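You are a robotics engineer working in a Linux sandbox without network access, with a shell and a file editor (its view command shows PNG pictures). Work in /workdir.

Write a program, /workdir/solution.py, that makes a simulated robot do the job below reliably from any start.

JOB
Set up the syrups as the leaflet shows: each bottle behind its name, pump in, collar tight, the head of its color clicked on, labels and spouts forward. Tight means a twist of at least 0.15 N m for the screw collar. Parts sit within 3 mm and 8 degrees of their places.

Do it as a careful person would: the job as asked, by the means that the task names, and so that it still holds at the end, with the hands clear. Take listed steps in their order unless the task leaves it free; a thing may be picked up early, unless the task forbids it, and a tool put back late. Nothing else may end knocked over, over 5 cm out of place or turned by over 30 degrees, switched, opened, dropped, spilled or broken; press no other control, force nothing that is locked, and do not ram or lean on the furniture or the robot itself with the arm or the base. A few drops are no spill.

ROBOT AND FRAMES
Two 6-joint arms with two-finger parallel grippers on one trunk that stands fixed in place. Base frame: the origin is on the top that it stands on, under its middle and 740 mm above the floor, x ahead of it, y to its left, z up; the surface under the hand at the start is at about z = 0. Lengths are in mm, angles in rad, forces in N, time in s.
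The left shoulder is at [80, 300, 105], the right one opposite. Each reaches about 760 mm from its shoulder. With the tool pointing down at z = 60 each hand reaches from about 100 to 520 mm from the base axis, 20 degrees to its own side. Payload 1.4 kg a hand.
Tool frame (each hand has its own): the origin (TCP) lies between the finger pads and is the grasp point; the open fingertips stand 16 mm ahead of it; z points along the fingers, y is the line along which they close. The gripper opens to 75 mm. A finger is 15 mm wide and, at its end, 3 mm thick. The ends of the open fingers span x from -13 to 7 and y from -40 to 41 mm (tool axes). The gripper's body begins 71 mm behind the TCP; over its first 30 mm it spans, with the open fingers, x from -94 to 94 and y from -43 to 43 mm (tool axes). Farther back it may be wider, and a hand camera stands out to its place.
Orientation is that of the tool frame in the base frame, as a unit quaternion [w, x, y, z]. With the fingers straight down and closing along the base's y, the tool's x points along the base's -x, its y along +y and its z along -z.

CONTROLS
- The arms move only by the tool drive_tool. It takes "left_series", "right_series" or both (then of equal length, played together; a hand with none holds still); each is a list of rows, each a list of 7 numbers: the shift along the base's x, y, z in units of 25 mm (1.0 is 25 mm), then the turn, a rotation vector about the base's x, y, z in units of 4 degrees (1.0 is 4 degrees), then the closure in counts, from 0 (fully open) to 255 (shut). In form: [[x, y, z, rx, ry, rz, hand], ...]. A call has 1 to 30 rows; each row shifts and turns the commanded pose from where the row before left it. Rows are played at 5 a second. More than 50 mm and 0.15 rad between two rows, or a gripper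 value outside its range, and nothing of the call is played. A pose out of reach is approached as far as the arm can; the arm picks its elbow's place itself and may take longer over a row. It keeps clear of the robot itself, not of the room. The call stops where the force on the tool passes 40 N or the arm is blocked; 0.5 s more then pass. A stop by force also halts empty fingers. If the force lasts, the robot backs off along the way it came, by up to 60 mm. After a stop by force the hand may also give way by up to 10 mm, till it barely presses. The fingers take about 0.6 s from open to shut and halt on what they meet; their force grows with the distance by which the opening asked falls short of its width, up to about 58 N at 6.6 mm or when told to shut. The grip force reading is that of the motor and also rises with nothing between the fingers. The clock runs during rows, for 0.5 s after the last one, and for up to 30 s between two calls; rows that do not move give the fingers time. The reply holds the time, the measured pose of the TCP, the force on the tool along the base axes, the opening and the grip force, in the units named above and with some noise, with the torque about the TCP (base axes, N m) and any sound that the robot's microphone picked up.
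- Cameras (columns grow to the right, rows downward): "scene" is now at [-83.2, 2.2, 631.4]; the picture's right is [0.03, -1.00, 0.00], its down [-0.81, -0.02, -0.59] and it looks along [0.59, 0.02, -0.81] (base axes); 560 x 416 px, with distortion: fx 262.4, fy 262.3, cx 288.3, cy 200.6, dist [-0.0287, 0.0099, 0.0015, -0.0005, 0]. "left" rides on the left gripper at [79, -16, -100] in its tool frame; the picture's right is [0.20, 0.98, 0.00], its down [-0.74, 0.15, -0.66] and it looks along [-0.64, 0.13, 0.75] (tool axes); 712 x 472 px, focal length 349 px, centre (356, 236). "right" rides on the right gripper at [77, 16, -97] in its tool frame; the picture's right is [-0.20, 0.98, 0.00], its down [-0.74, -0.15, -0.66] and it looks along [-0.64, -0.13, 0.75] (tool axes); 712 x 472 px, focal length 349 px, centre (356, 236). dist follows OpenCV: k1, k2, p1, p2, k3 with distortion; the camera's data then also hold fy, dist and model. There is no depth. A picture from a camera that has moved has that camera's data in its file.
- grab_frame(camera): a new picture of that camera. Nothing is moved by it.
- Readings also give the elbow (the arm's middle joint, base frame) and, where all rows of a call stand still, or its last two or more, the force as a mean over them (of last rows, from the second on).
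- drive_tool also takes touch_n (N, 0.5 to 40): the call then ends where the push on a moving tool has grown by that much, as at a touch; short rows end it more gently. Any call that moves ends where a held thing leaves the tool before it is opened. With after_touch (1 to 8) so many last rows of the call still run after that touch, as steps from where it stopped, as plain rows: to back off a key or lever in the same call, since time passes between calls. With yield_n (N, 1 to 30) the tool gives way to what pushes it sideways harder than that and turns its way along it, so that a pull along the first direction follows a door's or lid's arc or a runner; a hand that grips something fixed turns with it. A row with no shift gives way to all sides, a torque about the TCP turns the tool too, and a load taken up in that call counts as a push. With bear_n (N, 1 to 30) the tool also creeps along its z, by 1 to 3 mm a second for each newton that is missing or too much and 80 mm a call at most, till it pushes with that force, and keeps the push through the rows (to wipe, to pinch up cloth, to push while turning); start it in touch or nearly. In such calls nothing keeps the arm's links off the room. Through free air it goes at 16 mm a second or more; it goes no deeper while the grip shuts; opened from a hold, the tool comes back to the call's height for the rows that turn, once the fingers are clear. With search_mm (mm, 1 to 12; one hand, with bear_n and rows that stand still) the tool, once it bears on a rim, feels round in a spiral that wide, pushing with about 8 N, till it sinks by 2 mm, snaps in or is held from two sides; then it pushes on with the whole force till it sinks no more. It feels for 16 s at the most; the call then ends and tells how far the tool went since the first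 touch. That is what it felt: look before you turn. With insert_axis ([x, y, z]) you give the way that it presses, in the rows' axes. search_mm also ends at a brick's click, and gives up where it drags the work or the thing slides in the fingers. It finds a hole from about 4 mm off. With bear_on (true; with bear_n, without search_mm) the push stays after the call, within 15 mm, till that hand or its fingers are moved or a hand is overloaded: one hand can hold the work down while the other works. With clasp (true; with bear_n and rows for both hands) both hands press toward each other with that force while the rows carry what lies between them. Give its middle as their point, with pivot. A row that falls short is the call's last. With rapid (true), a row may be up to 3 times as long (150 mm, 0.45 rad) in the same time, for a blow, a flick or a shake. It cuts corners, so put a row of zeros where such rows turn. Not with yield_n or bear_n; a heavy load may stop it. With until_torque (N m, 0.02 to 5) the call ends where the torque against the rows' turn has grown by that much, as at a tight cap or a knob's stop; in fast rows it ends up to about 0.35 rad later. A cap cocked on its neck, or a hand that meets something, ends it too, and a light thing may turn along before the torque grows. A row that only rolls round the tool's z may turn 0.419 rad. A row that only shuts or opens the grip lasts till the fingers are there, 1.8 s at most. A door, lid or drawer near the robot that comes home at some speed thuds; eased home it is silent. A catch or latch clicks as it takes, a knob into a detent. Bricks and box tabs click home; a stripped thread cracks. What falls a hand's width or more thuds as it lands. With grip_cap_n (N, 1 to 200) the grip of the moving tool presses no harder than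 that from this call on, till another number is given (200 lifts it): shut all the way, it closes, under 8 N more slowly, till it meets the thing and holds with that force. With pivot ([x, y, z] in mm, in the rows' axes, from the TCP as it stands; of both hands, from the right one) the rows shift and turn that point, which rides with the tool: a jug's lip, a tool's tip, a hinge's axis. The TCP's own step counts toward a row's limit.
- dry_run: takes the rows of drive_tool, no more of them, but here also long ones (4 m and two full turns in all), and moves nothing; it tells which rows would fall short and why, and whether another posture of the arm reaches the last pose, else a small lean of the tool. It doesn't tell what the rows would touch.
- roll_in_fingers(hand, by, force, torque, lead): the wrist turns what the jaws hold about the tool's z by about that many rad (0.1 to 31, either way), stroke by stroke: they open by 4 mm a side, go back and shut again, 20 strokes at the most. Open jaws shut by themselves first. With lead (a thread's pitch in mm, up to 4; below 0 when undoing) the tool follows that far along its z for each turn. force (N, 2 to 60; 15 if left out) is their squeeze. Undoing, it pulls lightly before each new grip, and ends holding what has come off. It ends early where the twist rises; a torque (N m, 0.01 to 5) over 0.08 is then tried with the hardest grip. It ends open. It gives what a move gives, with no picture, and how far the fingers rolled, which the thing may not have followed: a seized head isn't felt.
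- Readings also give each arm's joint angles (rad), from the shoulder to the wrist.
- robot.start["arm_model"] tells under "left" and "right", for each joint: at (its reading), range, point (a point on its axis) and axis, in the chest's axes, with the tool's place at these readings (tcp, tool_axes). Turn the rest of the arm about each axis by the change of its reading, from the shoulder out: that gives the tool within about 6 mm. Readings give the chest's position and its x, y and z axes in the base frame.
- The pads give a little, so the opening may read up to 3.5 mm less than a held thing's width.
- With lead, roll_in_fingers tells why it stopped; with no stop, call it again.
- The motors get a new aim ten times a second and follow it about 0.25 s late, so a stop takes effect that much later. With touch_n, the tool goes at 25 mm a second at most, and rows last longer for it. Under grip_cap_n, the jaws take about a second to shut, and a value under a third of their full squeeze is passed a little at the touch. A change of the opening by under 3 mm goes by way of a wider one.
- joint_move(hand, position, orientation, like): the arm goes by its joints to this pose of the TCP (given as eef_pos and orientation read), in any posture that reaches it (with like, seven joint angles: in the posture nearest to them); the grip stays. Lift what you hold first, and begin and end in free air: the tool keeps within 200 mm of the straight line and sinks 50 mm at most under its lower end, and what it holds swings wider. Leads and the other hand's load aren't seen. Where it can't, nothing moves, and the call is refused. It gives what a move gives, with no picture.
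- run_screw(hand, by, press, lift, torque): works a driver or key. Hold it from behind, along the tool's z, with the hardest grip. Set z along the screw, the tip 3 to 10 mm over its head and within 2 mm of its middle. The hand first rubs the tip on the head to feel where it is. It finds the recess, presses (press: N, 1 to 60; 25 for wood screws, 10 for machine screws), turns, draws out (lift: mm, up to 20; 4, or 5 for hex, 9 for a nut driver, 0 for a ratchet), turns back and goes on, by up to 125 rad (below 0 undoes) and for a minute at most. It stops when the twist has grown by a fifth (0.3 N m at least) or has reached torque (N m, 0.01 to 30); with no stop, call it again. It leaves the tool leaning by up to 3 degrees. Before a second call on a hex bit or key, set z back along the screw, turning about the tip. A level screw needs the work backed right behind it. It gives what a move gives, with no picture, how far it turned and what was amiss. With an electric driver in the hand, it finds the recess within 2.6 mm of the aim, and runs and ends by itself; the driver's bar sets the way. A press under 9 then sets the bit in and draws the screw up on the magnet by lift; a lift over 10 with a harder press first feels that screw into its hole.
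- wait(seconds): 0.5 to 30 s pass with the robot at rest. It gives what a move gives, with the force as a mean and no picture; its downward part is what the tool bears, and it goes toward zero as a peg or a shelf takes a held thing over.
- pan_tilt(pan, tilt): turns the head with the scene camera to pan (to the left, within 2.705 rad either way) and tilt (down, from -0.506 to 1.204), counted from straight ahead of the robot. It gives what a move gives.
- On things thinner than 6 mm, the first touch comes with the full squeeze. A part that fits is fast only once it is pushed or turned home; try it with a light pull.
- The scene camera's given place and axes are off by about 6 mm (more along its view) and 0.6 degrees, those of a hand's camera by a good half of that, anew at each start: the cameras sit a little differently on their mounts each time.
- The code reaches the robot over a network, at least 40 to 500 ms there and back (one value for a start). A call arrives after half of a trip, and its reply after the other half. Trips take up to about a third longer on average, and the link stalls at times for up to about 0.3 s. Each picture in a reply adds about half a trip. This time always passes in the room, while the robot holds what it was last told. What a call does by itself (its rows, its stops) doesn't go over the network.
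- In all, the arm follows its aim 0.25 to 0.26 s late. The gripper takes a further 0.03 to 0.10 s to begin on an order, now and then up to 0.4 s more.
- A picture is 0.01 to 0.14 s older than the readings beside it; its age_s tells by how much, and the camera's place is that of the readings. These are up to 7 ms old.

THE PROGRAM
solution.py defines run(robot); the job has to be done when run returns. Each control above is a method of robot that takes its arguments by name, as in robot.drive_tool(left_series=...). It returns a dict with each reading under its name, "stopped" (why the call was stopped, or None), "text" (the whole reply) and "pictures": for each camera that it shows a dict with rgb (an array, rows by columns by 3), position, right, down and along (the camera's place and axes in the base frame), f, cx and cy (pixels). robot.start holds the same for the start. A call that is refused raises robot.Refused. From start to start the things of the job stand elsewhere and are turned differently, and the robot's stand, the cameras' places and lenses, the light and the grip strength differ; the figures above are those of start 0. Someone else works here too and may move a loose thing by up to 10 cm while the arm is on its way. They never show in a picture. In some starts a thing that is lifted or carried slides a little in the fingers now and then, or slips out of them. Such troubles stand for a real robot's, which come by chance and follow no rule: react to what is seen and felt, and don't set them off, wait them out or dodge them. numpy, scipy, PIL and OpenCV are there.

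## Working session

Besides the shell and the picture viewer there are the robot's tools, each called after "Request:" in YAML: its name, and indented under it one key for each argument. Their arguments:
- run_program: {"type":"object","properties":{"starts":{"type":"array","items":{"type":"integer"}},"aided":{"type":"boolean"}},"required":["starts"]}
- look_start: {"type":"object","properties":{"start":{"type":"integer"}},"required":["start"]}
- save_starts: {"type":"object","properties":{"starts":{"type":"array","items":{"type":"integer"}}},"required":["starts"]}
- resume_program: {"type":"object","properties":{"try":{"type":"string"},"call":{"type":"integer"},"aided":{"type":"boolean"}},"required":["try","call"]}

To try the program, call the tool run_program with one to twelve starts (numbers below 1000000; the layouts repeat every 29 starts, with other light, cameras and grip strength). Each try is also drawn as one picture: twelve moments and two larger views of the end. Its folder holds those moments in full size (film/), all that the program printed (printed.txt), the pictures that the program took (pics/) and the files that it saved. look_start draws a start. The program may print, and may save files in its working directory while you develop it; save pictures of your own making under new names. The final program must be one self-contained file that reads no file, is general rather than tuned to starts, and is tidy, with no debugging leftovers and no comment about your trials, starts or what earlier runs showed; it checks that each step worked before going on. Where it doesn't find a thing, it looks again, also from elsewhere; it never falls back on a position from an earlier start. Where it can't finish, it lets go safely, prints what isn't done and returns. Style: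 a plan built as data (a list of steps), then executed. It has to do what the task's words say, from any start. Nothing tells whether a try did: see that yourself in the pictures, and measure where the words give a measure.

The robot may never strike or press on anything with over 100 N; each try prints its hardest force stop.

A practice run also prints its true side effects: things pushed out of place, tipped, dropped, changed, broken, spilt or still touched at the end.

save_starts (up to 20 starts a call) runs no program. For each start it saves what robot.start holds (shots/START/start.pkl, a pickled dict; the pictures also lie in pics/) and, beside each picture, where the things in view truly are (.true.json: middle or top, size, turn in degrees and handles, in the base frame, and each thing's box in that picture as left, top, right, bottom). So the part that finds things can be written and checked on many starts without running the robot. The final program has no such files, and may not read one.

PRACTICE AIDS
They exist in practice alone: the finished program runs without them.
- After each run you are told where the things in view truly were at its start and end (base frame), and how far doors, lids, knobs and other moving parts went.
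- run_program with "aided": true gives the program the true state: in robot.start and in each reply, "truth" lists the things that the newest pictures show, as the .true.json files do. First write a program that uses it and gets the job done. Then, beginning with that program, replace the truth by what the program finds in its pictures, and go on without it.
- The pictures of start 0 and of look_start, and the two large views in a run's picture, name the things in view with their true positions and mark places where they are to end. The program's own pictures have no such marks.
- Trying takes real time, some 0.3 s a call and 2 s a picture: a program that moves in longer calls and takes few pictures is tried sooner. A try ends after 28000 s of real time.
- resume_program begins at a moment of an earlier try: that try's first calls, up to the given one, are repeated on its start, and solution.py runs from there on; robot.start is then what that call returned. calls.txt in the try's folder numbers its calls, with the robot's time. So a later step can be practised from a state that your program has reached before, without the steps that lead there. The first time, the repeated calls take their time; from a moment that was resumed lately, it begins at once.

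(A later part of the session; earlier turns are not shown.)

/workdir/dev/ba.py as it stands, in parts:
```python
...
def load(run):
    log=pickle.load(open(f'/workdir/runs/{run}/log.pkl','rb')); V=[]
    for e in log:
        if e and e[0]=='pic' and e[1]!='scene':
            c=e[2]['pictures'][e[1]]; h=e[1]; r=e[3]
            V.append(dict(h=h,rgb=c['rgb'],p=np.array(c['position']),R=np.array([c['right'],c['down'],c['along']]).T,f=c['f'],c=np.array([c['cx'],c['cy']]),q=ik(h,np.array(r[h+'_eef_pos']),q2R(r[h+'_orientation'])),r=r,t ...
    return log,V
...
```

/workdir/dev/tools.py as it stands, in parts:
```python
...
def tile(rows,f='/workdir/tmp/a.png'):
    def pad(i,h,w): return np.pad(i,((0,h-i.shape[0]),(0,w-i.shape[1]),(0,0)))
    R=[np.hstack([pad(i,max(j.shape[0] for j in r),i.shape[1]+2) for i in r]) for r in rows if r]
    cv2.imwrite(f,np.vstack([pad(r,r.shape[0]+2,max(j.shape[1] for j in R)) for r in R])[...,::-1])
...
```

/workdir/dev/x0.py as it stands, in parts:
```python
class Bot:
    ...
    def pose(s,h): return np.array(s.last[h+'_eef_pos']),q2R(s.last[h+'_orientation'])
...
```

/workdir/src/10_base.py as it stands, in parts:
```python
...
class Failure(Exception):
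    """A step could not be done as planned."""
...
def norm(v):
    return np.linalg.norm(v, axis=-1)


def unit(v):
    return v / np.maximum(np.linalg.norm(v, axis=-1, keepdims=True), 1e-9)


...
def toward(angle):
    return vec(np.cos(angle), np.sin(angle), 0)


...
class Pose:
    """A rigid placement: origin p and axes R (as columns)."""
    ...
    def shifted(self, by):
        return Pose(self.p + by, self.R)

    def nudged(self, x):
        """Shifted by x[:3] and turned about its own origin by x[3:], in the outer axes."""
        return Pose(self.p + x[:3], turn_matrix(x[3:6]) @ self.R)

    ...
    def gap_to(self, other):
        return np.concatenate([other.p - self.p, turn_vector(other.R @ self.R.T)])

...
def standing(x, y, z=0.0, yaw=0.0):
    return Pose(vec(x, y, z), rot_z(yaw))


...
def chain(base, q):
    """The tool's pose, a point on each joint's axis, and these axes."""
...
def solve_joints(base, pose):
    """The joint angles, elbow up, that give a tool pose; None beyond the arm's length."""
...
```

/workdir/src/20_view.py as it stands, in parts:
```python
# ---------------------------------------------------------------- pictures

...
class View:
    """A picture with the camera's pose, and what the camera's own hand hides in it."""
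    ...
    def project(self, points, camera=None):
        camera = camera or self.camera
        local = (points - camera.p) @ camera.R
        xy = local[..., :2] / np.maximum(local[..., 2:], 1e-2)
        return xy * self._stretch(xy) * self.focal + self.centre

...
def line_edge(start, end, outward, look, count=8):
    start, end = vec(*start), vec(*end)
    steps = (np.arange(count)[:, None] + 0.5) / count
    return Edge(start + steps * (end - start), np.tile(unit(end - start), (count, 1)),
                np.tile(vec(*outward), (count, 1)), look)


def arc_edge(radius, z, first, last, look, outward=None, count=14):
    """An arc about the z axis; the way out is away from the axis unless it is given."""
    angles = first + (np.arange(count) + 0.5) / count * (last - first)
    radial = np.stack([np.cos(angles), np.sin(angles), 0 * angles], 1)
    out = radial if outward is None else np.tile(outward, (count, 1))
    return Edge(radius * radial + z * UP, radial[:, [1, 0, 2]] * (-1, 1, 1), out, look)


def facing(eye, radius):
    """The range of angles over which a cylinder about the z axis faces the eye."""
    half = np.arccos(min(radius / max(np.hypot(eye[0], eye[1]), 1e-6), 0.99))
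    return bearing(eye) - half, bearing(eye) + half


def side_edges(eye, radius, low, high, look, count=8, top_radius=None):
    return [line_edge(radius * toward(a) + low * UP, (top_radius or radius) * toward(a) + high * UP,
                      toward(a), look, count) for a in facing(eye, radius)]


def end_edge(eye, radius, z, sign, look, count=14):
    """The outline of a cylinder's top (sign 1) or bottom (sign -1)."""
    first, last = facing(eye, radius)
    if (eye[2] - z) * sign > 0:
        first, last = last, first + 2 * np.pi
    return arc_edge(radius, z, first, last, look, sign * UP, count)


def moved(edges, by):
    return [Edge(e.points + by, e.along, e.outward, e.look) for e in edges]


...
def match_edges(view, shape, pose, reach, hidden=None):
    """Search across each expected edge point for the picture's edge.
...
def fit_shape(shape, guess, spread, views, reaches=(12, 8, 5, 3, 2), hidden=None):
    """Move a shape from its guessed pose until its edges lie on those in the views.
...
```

View /workdir/tmp/a.png

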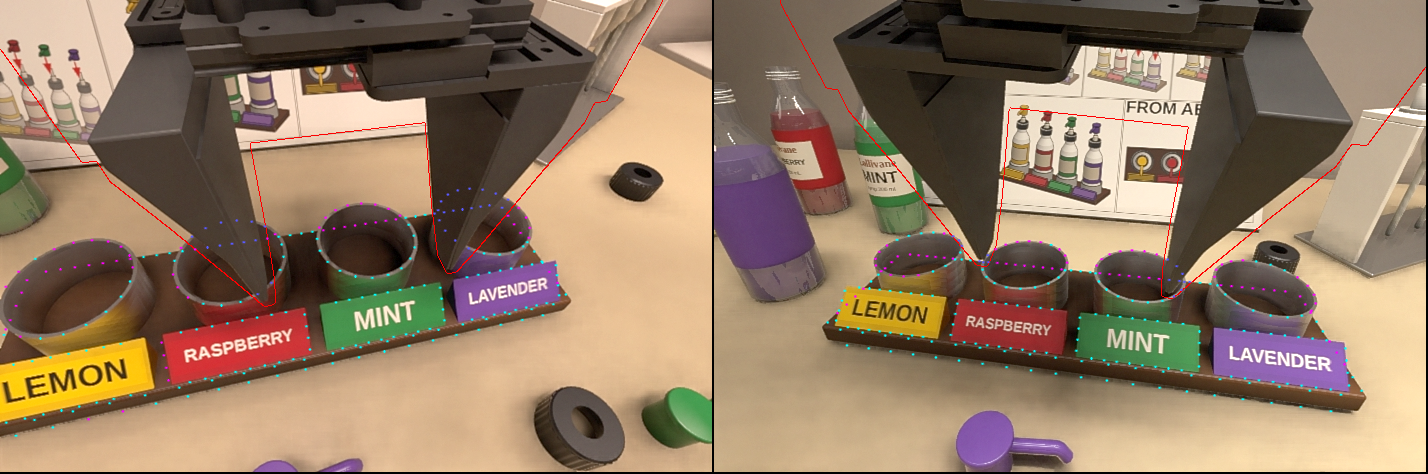

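```bash
cd /workdir; cat > src/30_shapes.py <<'E'
# ------------------------------------------------------------------ shapes
# Each thing's frame has its origin in the middle of its foot, z up, and x toward its back.

FLAVOURS = tuple(HUES)
CUP_SPACING, CUP_RADIUS, CUP_RIM, CUP_FLOOR = 80.0, 29.6, 44.0, 14.0
BOARD_FRONT, BOARD_BACK, BOARD_HALF = -56.0, 38.0, 165.0
TAG_FOOT, TAG_TOP, TAG_HALF = (-53.8, 16.6), (-35.0, 35.0), 36.0
BOTTLE_RADIUS, BOTTLE_HEIGHT, NECK_RADIUS = 26.0, 155.0, 14.0
SLEEVE = (33.0, 97.0)
PUMP_FLANGE, PUMP_BOSS, PUMP_LENGTH = 126.0, 148.0, 170.0
STAND_TOP, PUMP_SPACING = 135.0, 50.0
COLLAR_RADIUS, COLLAR_HEIGHT = 17.8, 20.0
HEAD_RADIUS, SKIRT_RADIUS, HEAD_HEIGHT, SPOUT_LENGTH = 13.0, 10.6, 24.0, 41.0


def finger_shape(opening):
    edges = []
    for side in (1, -1):
        y = side * opening / 2
        edges += [line_edge((-12.5, y, 8), (-39.5, y, -25), (-1, 0, 1), "any", 16),
                  line_edge((6, y + side * 9.0, -12), (6, y + side * 22.5, -48), (0, side, 0), "any", 16)]
    return lambda eye: edges


def cup_offset(slot):
    return vec(0, (1.5 - slot) * CUP_SPACING, 0)


def rack_shape(names):
    """names: the flavour on each tag, from left to right."""
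    (foot_x, foot_z), (top_x, top_z) = TAG_FOOT, TAG_TOP

    def shape(eye):
        edges = [line_edge((BOARD_FRONT, -160, 0), (BOARD_FRONT, 160, 0), (-1, 0, -1), "dark", 16)]
        for slot, name in enumerate(names):
            cup = [arc_edge(CUP_RADIUS, CUP_RIM, 0, 2 * np.pi, "ridge", count=20),
                   line_edge((foot_x, -32, foot_z), (foot_x, 32, foot_z), (-1, 0, -1), name),
                   line_edge((top_x, -32, top_z), (top_x, 32, top_z), (1, 0, 1), name),
                   line_edge((BOARD_BACK, -40, CUP_FLOOR), (BOARD_BACK, 40, CUP_FLOOR),
                             (1, 0, 1), "dark", 5)]
            cup += [line_edge((foot_x, s * TAG_HALF, foot_z), (top_x, s * TAG_HALF, top_z),
                              (0, s, 0), name, 5)
                    for s in (1, -1) if s * (eye - cup_offset(slot))[1] < TAG_HALF]
            edges += moved(cup, cup_offset(slot))
        return edges
    return shape


def bottle_shape(name):
    def shape(eye):
        front = facing(eye, BOTTLE_RADIUS)
        return side_edges(eye, BOTTLE_RADIUS, *SLEEVE, name, 14) + [
            arc_edge(BOTTLE_RADIUS, SLEEVE[0], *front, name, -UP),
            arc_edge(BOTTLE_RADIUS, SLEEVE[1], *front, name, UP)]
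    return shape


def collar_shape(eye):
    return side_edges(eye, COLLAR_RADIUS, 2, 18, "dark", 6) + [
        end_edge(eye, 17.0, COLLAR_HEIGHT, 1, "dark", 18), end_edge(eye, 17.2, 0, -1, "dark", 18)]


def head_body_shape(name):
    def shape(eye):
        return side_edges(eye, SKIRT_RADIUS, 1, 12, name, 6) + [
            end_edge(eye, SKIRT_RADIUS, 0, -1, name), end_edge(eye, HEAD_RADIUS, 23.2, 1, name)]
    return shape


E
cat > src/40_calib.py <<'E'
# ------------------------------------------------------------- calibration

# How far an arm may be off: joint zeros, its base's place, and its camera on the hand.
ARM_SPREAD = np.concatenate([vec(1.5, 1.5, 1.5, 4, 4, 4) * DEG, [10, 10, 10], vec(.3, .3, .01) * DEG,
                             [5, 5, 5], vec(.4, .4, .4) * DEG])
VIEW_SLACK = vec(0.3, 0.3, 0.3, 0.06 * DEG, 0.06 * DEG, 0.06 * DEG)


def read_pose(reply, hand):
    w, x, y, z = reply[hand + "_orientation"]
    return Pose(vec(*reply[hand + "_eef_pos"]), Rotation.from_quat([x, y, z, w]).as_matrix())


def read_camera(picture):
    axes = np.array([picture["right"], picture["down"], picture["along"]]).T
    return Pose(vec(*picture["position"]), Rotation.from_matrix(axes).as_matrix())


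class ArmModel:
    """Relates the motors' angles to where the fingers and the camera truly are."""

    def __init__(self, start, hand):
        self.hand = hand
        joints = np.array(start["arm_model"][hand]["point"])
        self.base = vec(joints[0, 0], joints[0, 1], joints[1, 2] + round(start["chest position"][2]))
        self.given_mount = read_pose(start, hand).inverse() @ read_camera(start["pictures"][hand])
        self.errors = np.zeros(18)
        self.load = 0.0

    def foot(self, errors=None):
        return Pose(self.base).nudged((self.errors if errors is None else errors)[6:12])

    def mount(self, errors=None):
        return self.given_mount.nudged((self.errors if errors is None else errors)[12:])

    def posture(self, q, errors=None):
        """The true pose of the tool and the true places of the joints."""
        errors = self.errors if errors is None else errors
        tool, points, _ = chain(np.zeros(3), q + errors[:6] + sag(self.base, q, self.load))
        foot = self.foot(errors)
        return foot @ tool, foot(points)

    def tool(self, q, errors=None):
        return self.posture(q, errors)[0]

    def camera(self, q, errors=None):
        return self.tool(q, errors) @ self.mount(errors)

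    def motors_for(self, pose):
        q = solve_joints(np.zeros(3), self.foot().inverse() @ pose)
        if q is None:
            return None
        q = q - self.errors[:6]
        return q - sag(self.base, q, self.load)

    def view(self, picture, opening):
        q = solve_joints(self.base, read_camera(picture) @ self.given_mount.inverse())
        view = View(picture, self.camera(q), self.tool(q), opening)
        view.model, view.q = self, q
        return view

    def fit_mount(self, views):
        """Place the camera on the hand by the outline of the open fingers."""
        first = views[0]
        picture = dict(rgb=np.mean([v.rgb for v in views], 0), f=first.focal[0],
                       cx=first.centre[0] + 0.5, cy=first.centre[1] + 0.5)
        mean, shape = View(picture, self.given_mount), finger_shape(first.opening)
        fits = [fit_shape(shape, Pose(self.given_mount.R @ shift), (5, 5, 5, .3, .3, .3), [mean])
                for shift in itertools.product((-4, 0, 4), (-4, 0, 4), (-10, 0, 10))]
        best = max(fits, key=lambda fit: match_edges(mean, shape, fit.pose, 1)[2].sum())
        self.errors[12:] = self.given_mount.gap_to(best.pose.inverse() @ self.given_mount)
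        return best.support > 0.85


def find_tracks(views):
    """Points seen in three or more views: their places, and (view, point, pixel) of each sighting."""
    sift = cv2.SIFT_create(1500, contrastThreshold=0.015, enable_precise_upscale=True)
    pixels, looks = [], []
    for view in views:
        mask = cv2.erode(view.map("open").astype(np.uint8), np.ones((21, 21), np.uint8))
        keys, described = sift.detectAndCompute(cv2.cvtColor(view.rgb, cv2.COLOR_RGB2GRAY), mask)
        pixels.append(np.array([k.pt for k in keys]))
        looks.append(unit(np.sqrt(described)) if len(keys) > 20 else None)
    parent = {}

    def root(node):
        while parent.setdefault(node, node) != node:
            node = parent[node]
        return node

    for i, j in itertools.combinations([k for k, d in enumerate(looks) if d is not None], 2):
        apart = 2 - 2 * looks[i] @ looks[j].T
        nearest, two = apart.argmin(1), np.partition(apart, 1, axis=1)
        mine = np.flatnonzero((two[:, 0] < 0.6 * two[:, 1])
                              & (apart.argmin(0)[nearest] == np.arange(len(nearest))))
        if len(mine) < 15:
            continue
        a, b = ((pixels[k][m] - views[k].centre) / views[k].focal
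                for k, m in ((i, mine), (j, nearest[mine])))
        agree = cv2.findEssentialMat(a, b, np.eye(3), cv2.RANSAC, 0.99, 0.003, 100)[1]
        if agree is not None and agree.sum() >= 15:
            for m in mine[agree.ravel() > 0]:
                parent[root((i, m))] = root((j, nearest[m]))
    groups = {}
    for node in list(parent):
        groups.setdefault(root(node), []).append(node)
    points, sightings = [], []
    for group in groups.values():
        if len(group) < 3 or len({i for i, _ in group}) < len(group):
            continue
        rays = np.array([views[i].rays(pixels[i][m]) for i, m in group])
        eyes = np.array([views[i].camera.p for i, _ in group])
        across = np.eye(3) - rays[:, :, None] * rays[:, None]
        if np.linalg.eigvalsh(across.sum(0))[0] < 0.03:
            continue
        point = np.linalg.solve(across.sum(0), np.einsum("nij,nj->i", across, eyes))
        depth = ((point - eyes) * rays).sum(1)
        if 60 < depth.min() < 1000 and (depth > 0.97 * norm(point - eyes)).all():
            sightings += [(i, len(points), *pixels[i][m]) for i, m in group]
            points.append(point)
    return np.reshape(points, (-1, 3)), np.reshape(sightings, (-1, 4))


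def pixel_slopes(view, points):
    """How the points' pixels change with their place (n, 2, 3) and with the camera (n, 2, 6)."""
    reach = points - view.camera.p
    local = reach @ view.camera.R
    flat = np.concatenate([np.tile(np.eye(2), (len(points), 1, 1)),
                           -(local[:, :2] / local[:, 2:])[:, :, None]], 2)
    by_place = flat * (view.focal[0] / local[:, 2])[:, None, None] @ view.camera.R.T
    return by_place, np.concatenate([-by_place, np.cross(by_place, reach[:, None])], 2)


class Calibration:
    """Adjusts both arm models until all their pictures agree with each other and with the table."""

    def __init__(self, models, views):
        self.models, self.views = models, views
        self.spreads = []
        for model in models:
            placed = model.fit_mount([v for v in views if v.model is model])
            self.spreads.append(ARM_SPREAD * np.repeat([1, 0.1 if placed else 1, 0.5], [12, 3, 3]))
        self.expected = [model.errors.copy() for model in models]
        for view in views:
            view.camera, view.tool = view.model.camera(view.q), view.model.tool(view.q)
        self.points, self.sightings = find_tracks(views)
        if len(self.points) < 60:
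            raise Failure("too little texture in view to calibrate the arms")
        for scale in np.geomspace(25, 0.7, 12):
            self.step(scale, [], 0)

    def anchor(self, things):
        """Tie the models to the table by things that are known to stand on it."""
        for reach in (8, 6, 4, 3, 2, 2):
            self.step(0.7, things, reach)

    def step(self, scale, things, reach):
        """One Gauss-Newton step over the cameras, the arm errors, the things and the points."""
        arms_at = 6 * len(self.views)
        things_at = arms_at + 18 * len(self.models)
        size = things_at + 3 * len(things)
        normal, pull = 1e-3 * np.eye(size), np.zeros(size)
        point_normal = np.tile(1e-3 * np.eye(3), (len(self.points), 1, 1))
        point_pull = np.zeros((len(self.points), 3))
        coupling = np.zeros((len(self.points), 3, size))

        def add(columns, slope, miss, weight):
            normal[np.ix_(columns, columns)] += slope.T * weight @ slope
            pull[columns] -= slope.T @ (weight * miss)

        for i, view in enumerate(self.views):
            own = np.arange(6 * i, 6 * i + 6)
            seen = self.sightings[self.sightings[:, 0] == i]
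            which = seen[:, 1].astype(int)
            miss = view.project(self.points[which]) - seen[:, 2:]
            weight = 4 / (1 + (norm(miss) / scale) ** 2)
            by_place, by_camera = pixel_slopes(view, self.points[which])
            add(own, by_camera.reshape(-1, 6), miss.ravel(), np.repeat(weight, 2))
            weighted = by_place.transpose(0, 2, 1) * weight[:, None, None]
            point_normal[which] += weighted @ by_place
            point_pull[which] -= np.einsum("nij,nj->ni", weighted, miss)
            coupling[which, :, 6 * i:6 * i + 6] = weighted @ by_camera

            model = view.model
            told = model.camera(view.q)
            by_errors = np.array([told.gap_to(model.camera(view.q, model.errors + e))
                                  for e in 1e-4 * np.eye(18)]).T / 1e-4
            miss = told.gap_to(view.camera)
            trust = 1 / (1 + norm(miss / VIEW_SLACK) ** 2 / (25 * scale ** 2 + 12))
            add(np.r_[own, arms_at + 18 * self.models.index(model) + np.arange(18)],
                np.hstack([np.eye(6), -by_errors]), miss, trust / VIEW_SLACK ** 2)

            for k, thing in enumerate(things):
                found, across, weight, _ = match_edges(view, thing.shape, thing.pose, reach)
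                eye = thing.pose.inverse()(view.camera.p)
                points = thing.pose(np.vstack([e.points for e in thing.shape(eye)]))
                use = weight > 0
                miss = ((view.project(points) - found) * across).sum(1)[use]
                by_place, by_camera = (np.einsum("ni,nij->nj", across[use], s)
                                       for s in pixel_slopes(view, points[use]))
                by_turn = (by_place * np.cross(UP, points[use] - thing.pose.p)).sum(1)
                add(np.r_[own, things_at + 3 * k + np.arange(3)],
                    np.column_stack([by_camera, by_place[:, :2], by_turn * thing.has_corners]), miss,
                    0.5 * weight[use] / (1 + (miss / (0.4 * reach)) ** 2) ** 2)
        for k, model in enumerate(self.models):
            add(arms_at + 18 * k + np.arange(18), np.eye(18), model.errors - self.expected[k],
                self.spreads[k] ** -2.0)
        inverse = np.linalg.inv(point_normal)
        solved = (inverse @ coupling).reshape(-1, size)
        change = np.linalg.solve(normal - coupling.reshape(-1, size).T @ solved,
                                 pull - solved.T @ point_pull.ravel())
        self.points += np.einsum("nij,nj->ni", inverse, point_pull - coupling @ change)
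        for k, model in enumerate(self.models):
            model.errors += change[arms_at + 18 * k:][:18]
        for i, view in enumerate(self.views):
            view.camera = view.camera.nudged(change[6 * i:][:6])
            view.tool = view.camera @ view.model.mount().inverse()
        for k, thing in enumerate(things):
            x, y, turn = change[things_at + 3 * k:][:3]
            thing.pose = thing.pose.nudged(vec(x, y, 0, 0, 0, turn))

    def misfit(self):
        """The typical distance between a camera as seen and as the arm model gives it."""
        return np.median([norm(v.model.camera(v.q).p - v.camera.p) for v in self.views])


E
cat > tmp/t.py <<'E'
exec(open('/workdir/dev/tools.py').read())
from types import SimpleNamespace as NS
def getviews(runs):
    out=[];M=None
    for run,n in runs:
        log=pickle.load(open(f'runs/{run}/log.pkl','rb'));st=log[0][1]
        M=M or {h:ArmModel(st,h) for h in('left','right')}
        out+=[M[e[1]].view(e[2]['pictures'][e[1]],e[3][e[1]+'_gripper_width']) for e in log if e and e[0]=='pic' and e[1]!='scene'][:n]
    return M,out,st
for runs,rk in (([('005_start0',99),('006_start0',65)],(334,10)),([('005_start0',99)],(334,10)),([('005_start22',99)],None),([('005_start13',99)],None)):
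    M,V,st=getviews(runs);t=time.time()
    C=Calibration(list(M.values()),V);print(runs,len(C.points),'misfit',C.misfit(),time.time()-t,[e[12:]/[1,1,1,DEG,DEG,DEG] for e in C.expected],[s[12] for s in C.spreads])
    def show():
        for m in M.values(): e=m.errors;print('   ',e[:6]/DEG,e[6:9],e[9:12]/DEG,e[12:15],e[15:]/DEG)
    show()
    T=[];heads=iter(FLAVOURS)
    for t in st['truth']:
        c=t['centre']
        if 'collar' in t['name']: T.append(NS(shape=collar_shape,pose=standing(*c[:2])))
        if 'head' in t['name']: T.append(NS(shape=head_body_shape(next(heads)),pose=standing(*(c+14*toward((t['yaw']+90)*DEG))[:2])))
        if 'bottle' in t['name']: T.append(NS(shape=bottle_shape(t['name'].split()[0]),pose=standing(*c[:2])))
    for t in T: t.has_corners=0;t.true=t.pose
    sh=max(itertools.product(range(-16,17,8),repeat=2),key=lambda s:sum(fit_shape(t.shape,t.pose.shifted(vec(*s,0)),(5,5,3,0,0,0),V[:26:2],(8,3)).count for t in T[4:9]))
    for t in T: t.pose=fit_shape(t.shape,t.pose.shifted(vec(*sh,0)),(8,8,0,0,0,0),V[:26]).pose
    if rk: T.append(NS(shape=rack_shape(FLAVOURS),pose=fit_shape(rack_shape(FLAVOURS),standing(*rk).shifted(vec(*sh,0)),(8,8,0,0,0,2),V[:26]).pose,true=standing(*rk),has_corners=1))
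    t=time.time();C.anchor(T);print('  anchored',C.misfit(),time.time()-t);show()
    print('  ',np.array([t.pose.p-t.true.p for t in T])[:,:2].T.round(1))
    if len(runs)==2:
        for v in V: v._maps={}
        pickle.dump(([dict(rgb=v.rgb,cam=(v.camera.p,v.camera.R),tool=(v.tool.p,v.tool.R),w=v.opening,h=v.model.hand) for v in V],{h:m.errors for h,m in M.items()},C.points),open('tmp/cal0.pkl','wb'))
E
python3 tmp/t.py
```

```text
[('005_start0', 99), ('006_start0', 65)] 1211 misfit 0.3821534631676434 108.10146498680115 [array([ 7.15,  0.72, -1.55, -0.04,  0.11,  0.04]), array([ 5.74, -0.14, -6.07,  0.14,  0.14, -0.06])] [np.float64(5.0), np.float64(0.5)]
    [ 0.12  0.42 -0.22  0.97 -0.88  1.6 ] [-6.28  2.9   5.34] [-0.1  -0.16  0.  ] [ 6.48  0.44 -3.66] [0.01 0.1  0.04]
    [0.77 0.04 0.2  2.27 0.86 3.89] [5.31 2.63 4.14] [0.1 0.1 0. ] [ 6.74  0.97 -8.75] [ 0.04 -0.28 -0.4 ]
  anchored 0.36970334241415803 20.78032612800598
    [-0.01  0.48 -0.29  0.97 -0.9   1.61] [-6.16  3.87 -1.9 ] [-0.35 -0.83 -0.  ] [ 6.51  0.42 -3.7 ] [0.02 0.11 0.04]
    [0.62 0.11 0.14 2.26 0.86 3.89] [ 4.07  3.1  -0.47] [-0.14 -0.59  0.  ] [ 6.86  0.99 -8.84] [ 0.04 -0.27 -0.4 ]
   [[-10.7 -10.3  -9.8 -10.4  -8.3  -9.3  -7.3  -9.4  -6.7  -7.2  -5.4  -9.3  -8.7]
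 [  7.1   8.    8.    7.8   5.7   6.    7.3   6.5   7.2   5.3   5.1   6.3   7. ]]
[('005_start0', 99)] 591 misfit 0.347446629326202 12.26721715927124 [array([ 6.93,  0.8 , -0.89, -0.08,  0.11,  0.04]), array([ 5.83, -0.15, -6.39,  0.1 ,  0.13, -0.06])] [np.float64(5.0), np.float64(0.5)]
    [-0.2  -0.28  0.34  0.77 -0.94  1.63] [-14.33   0.31   9.04] [ 0.1  -0.13 -0.  ] [ 5.89  0.42 -3.75] [-0.06  0.16  0.05]
    [ 0.4  -0.72  0.1   2.67  0.83  3.67] [-6.3   3.63  6.44] [-0.1   0.05  0.  ] [ 6.3   0.53 -6.94] [ 0.14 -0.19 -0.27]Traceback (most recent call last):
  File "/workdir/tmp/t.py", line 25, in <module>
    if rk: T.append(NS(shape=rack_shape(FLAVOURS),pose=fit_shape(rack_shape(FLAVOURS),standing(*rk).shifted(vec(*sh,0)),(8,8,0,0,0,2),V[:26]).pose,true=standing(*rk),has_corners=1))
                                                       ~~~~~~~~~^^^^^^^^^^^^^^^^^^^^^^^^^^^^^^^^^^^^^^^^^^^^^^^^^^^^^^^^^^^^^^^^^^^^^^^^^^^^^
  File "/workdir/src/20_view.py", line 223, in fit_shape
    slope = np.array([(misses(x + 1e-3 * e) - miss) / 1e-3 for e in np.eye(len(x))]).T
                       ~~~~~~^^^^^^^^^^^^^^
  File "/workdir/src/20_view.py", line 220, in misses
    return ((pixels - found) * across).sum(1)
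             ~~~~~~~^~~~~~~
ValueError: operands could not be broadcast together with shapes (5315,2) (5310,2) 
```

```bash
cd /workdir; ls; ls dev src tmp runs; wc -l src/* dev/*; cat src/10_base.py
```

```text
dev
pics
runs
shots
solution.py
src
start0
tmp
dev:
ba.py
cal0.py
e1.py
e2.py
e3.py
e4.py
fitm.py
fitm2.py
kin.py
tools.py
x0.py
x1.py

runs:
002_start1
004_start0
005_start0
005_start13
005_start22
006_start0
007_start0
008_start0

src:
10_base.py
20_view.py
30_shapes.py
40_calib.py

tmp:
a.png
b.png
ba6.txt
ba_005_start0.pkl
ba_005_start13.pkl
ba_005_start22.pkl
ba_006_start0.pkl
cal0.pkl
m0.png
m12.png
m24.png
mk.py
mont.py
t.py
  181 src/10_base.py
  231 src/20_view.py
   69 src/30_shapes.py
  226 src/40_calib.py
   85 dev/ba.py
   28 dev/cal0.py
   15 dev/e1.py
   48 dev/e2.py
   25 dev/e3.py
   28 dev/e4.py
   38 dev/fitm.py
   36 dev/fitm2.py
   37 dev/kin.py
   33 dev/tools.py
   46 dev/x0.py
   28 dev/x1.py
 1154 total
import itertools
from dataclasses import dataclass, field

import cv2
import numpy as np
from scipy.spatial.transform import Rotation

DEG = np.pi / 180
UP = np.array([0.0, 0.0, 1.0])


class Failure(Exception):
    """A step could not be done as planned."""


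# ---------------------------------------------------------------- geometry

def rot_x(a):
    c, s = np.cos(a), np.sin(a)
    return np.array([[1, 0, 0], [0, c, -s], [0, s, c]])


def rot_y(a):
    c, s = np.cos(a), np.sin(a)
    return np.array([[c, 0, s], [0, 1, 0], [-s, 0, c]])


def rot_z(a):
    c, s = np.cos(a), np.sin(a)
    return np.array([[c, -s, 0], [s, c, 0], [0, 0, 1]])


def turn_matrix(vector):
    return cv2.Rodrigues(np.asarray(vector, float))[0]


def turn_vector(matrix):
    return Rotation.from_matrix(matrix).as_rotvec()


def vec(*numbers):
    return np.array(numbers, float)


def norm(v):
    return np.linalg.norm(v, axis=-1)


def unit(v):
    return v / np.maximum(np.linalg.norm(v, axis=-1, keepdims=True), 1e-9)


def wrap(angle):
    return (angle + np.pi) % (2 * np.pi) - np.pi


def bearing(v):
    return np.arctan2(v[1], v[0])


def toward(angle):
    return vec(np.cos(angle), np.sin(angle), 0)


def ramp(x, zero, one):
    return np.clip((x - zero) / (one - zero), 0, 1)


@dataclass(frozen=True)
class Pose:
    """A rigid placement: origin p and axes R (as columns)."""
    p: np.ndarray
    R: np.ndarray = field(default_factory=lambda: np.eye(3))

    def __matmul__(self, other):
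        return Pose(self.p + self.R @ other.p, self.R @ other.R)

    def __call__(self, points):
        return np.asarray(points, float) @ self.R.T + self.p

    def inverse(self):
        return Pose(-self.R.T @ self.p, self.R.T)

    def shifted(self, by):
        return Pose(self.p + by, self.R)

    def nudged(self, x):
        """Shifted by x[:3] and turned about its own origin by x[3:], in the outer axes."""
        return Pose(self.p + x[:3], turn_matrix(x[3:6]) @ self.R)

    def swung(self, angle, about):
        """Turned about the upright line through a point."""
        return Pose(about + rot_z(angle) @ (self.p - about), rot_z(angle) @ self.R)

    def gap_to(self, other):
        return np.concatenate([other.p - self.p, turn_vector(other.R @ self.R.T)])

    @property
    def yaw(self):
        return bearing(self.R[:, 0])

    @property
    def lean(self):
        return np.arccos(np.clip(self.R[2, 2], -1, 1))


def standing(x, y, z=0.0, yaw=0.0):
    return Pose(vec(x, y, z), rot_z(yaw))


def tool_pose(point, heading, tilt):
    """The fingers lean by tilt from straight down toward heading and close on a level line."""
    return Pose(np.asarray(point, float), rot_z(heading) @ rot_y(np.pi - tilt))


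# -------------------------------------------------------------- kinematics

UPPER_ARM, FOREARM, FOREARM_RISE, WRIST = 264.0, 245.0, 60.0, 74.0
SHOULDER_REACH = 20.0
TCP_FROM_WRIST = vec(44.0, 0, 166.3)
JOINT_LOW = vec(-2.58, -1.536, 0.035, -1.536, -1.536, -2.059)
JOINT_HIGH = vec(2.58, 2.059, 3.054, 1.536, 1.536, 2.059)
LINK_MASSES = (1.47, 0.98, 0.47, 0.4, 0.7)
SAG_PER_NM = vec(0, 0.03, 0.09, 0.22, 0.45, 0.2) * DEG
JOINT_PLAY = vec(0, 0, 0, 0.05, 0.1, 0) * DEG


def chain(base, q):
    """The tool's pose, a point on each joint's axis, and these axes."""
    a = rot_z(q[0])
    b = a @ rot_y(q[1])
    c = b @ rot_y(q[2])
    d = c @ rot_y(q[3])
    e = d @ rot_x(q[4]) @ rot_z(q[5])
    shoulder = base + SHOULDER_REACH * a[:, 0]
    elbow = shoulder + UPPER_ARM * b[:, 2]
    wrist = elbow + FOREARM * c[:, 2] - FOREARM_RISE * c[:, 0]
    hand = wrist + WRIST * d[:, 2]
    points = np.array([base, shoulder, elbow, wrist, hand, hand])
    axes = np.array([UP, a[:, 1], a[:, 1], a[:, 1], d[:, 0], e[:, 2]])
    return Pose(hand + e @ TCP_FROM_WRIST, e), points, axes


def solve_joints(base, pose):
    """The joint angles, elbow up, that give a tool pose; None beyond the arm's length."""
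    hand = pose.p - pose.R @ TCP_FROM_WRIST - base
    swing = bearing(hand)
    m = rot_z(-swing) @ pose.R
    pitch = (np.arctan2(m[0, 2], m[2, 2]) + 0.5) % (2 * np.pi) - 0.5
    out = np.hypot(hand[0], hand[1]) - SHOULDER_REACH - WRIST * np.sin(pitch)
    high = hand[2] - WRIST * np.cos(pitch)
    fore = np.hypot(FOREARM, FOREARM_RISE)
    cosine = (out ** 2 + high ** 2 - UPPER_ARM ** 2 - fore ** 2) / (2 * UPPER_ARM * fore)
    if abs(cosine) > 0.999:
        return None
    bend = np.arccos(cosine)
    shoulder = np.arctan2(out, high) - np.arctan2(fore * np.sin(bend), UPPER_ARM + fore * cosine)
    elbow = bend + np.arctan2(FOREARM_RISE, FOREARM)
    return vec(swing, shoulder, elbow, pitch - shoulder - elbow,
               -np.arcsin(np.clip(m[1, 2], -1, 1)), np.arctan2(m[1, 0], m[1, 1]))


def sag(base, q, load):
    """How far each joint gives under the arm's weight and a load (kg) in the fingers."""
    tool, points, axes = chain(base, q)
    centres = np.vstack([(points[1:4] + points[2:5]) / 2, points[4],
                         points[4] + tool.R @ vec(15, 0, 75), tool.p])
    weights = 9.81e-3 * vec(*LINK_MASSES, load)
    borne = np.triu(np.ones((6, 6)), -1) * weights
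    lever = borne @ centres - borne.sum(1)[:, None] * points
    torque = lever[:, 0] * axes[:, 1] - lever[:, 1] * axes[:, 0]
    return SAG_PER_NM * torque + JOINT_PLAY * np.tanh(torque / 0.1)


def joint_room(q):
    """The angle left to the nearest end of a joint's range, the stretched elbow counted as one."""
    if q is None:
        return -1.0
    return min((q - JOINT_LOW).min(), (JOINT_HIGH - q).min(), 0.5 * (q[2] - 0.36))
```

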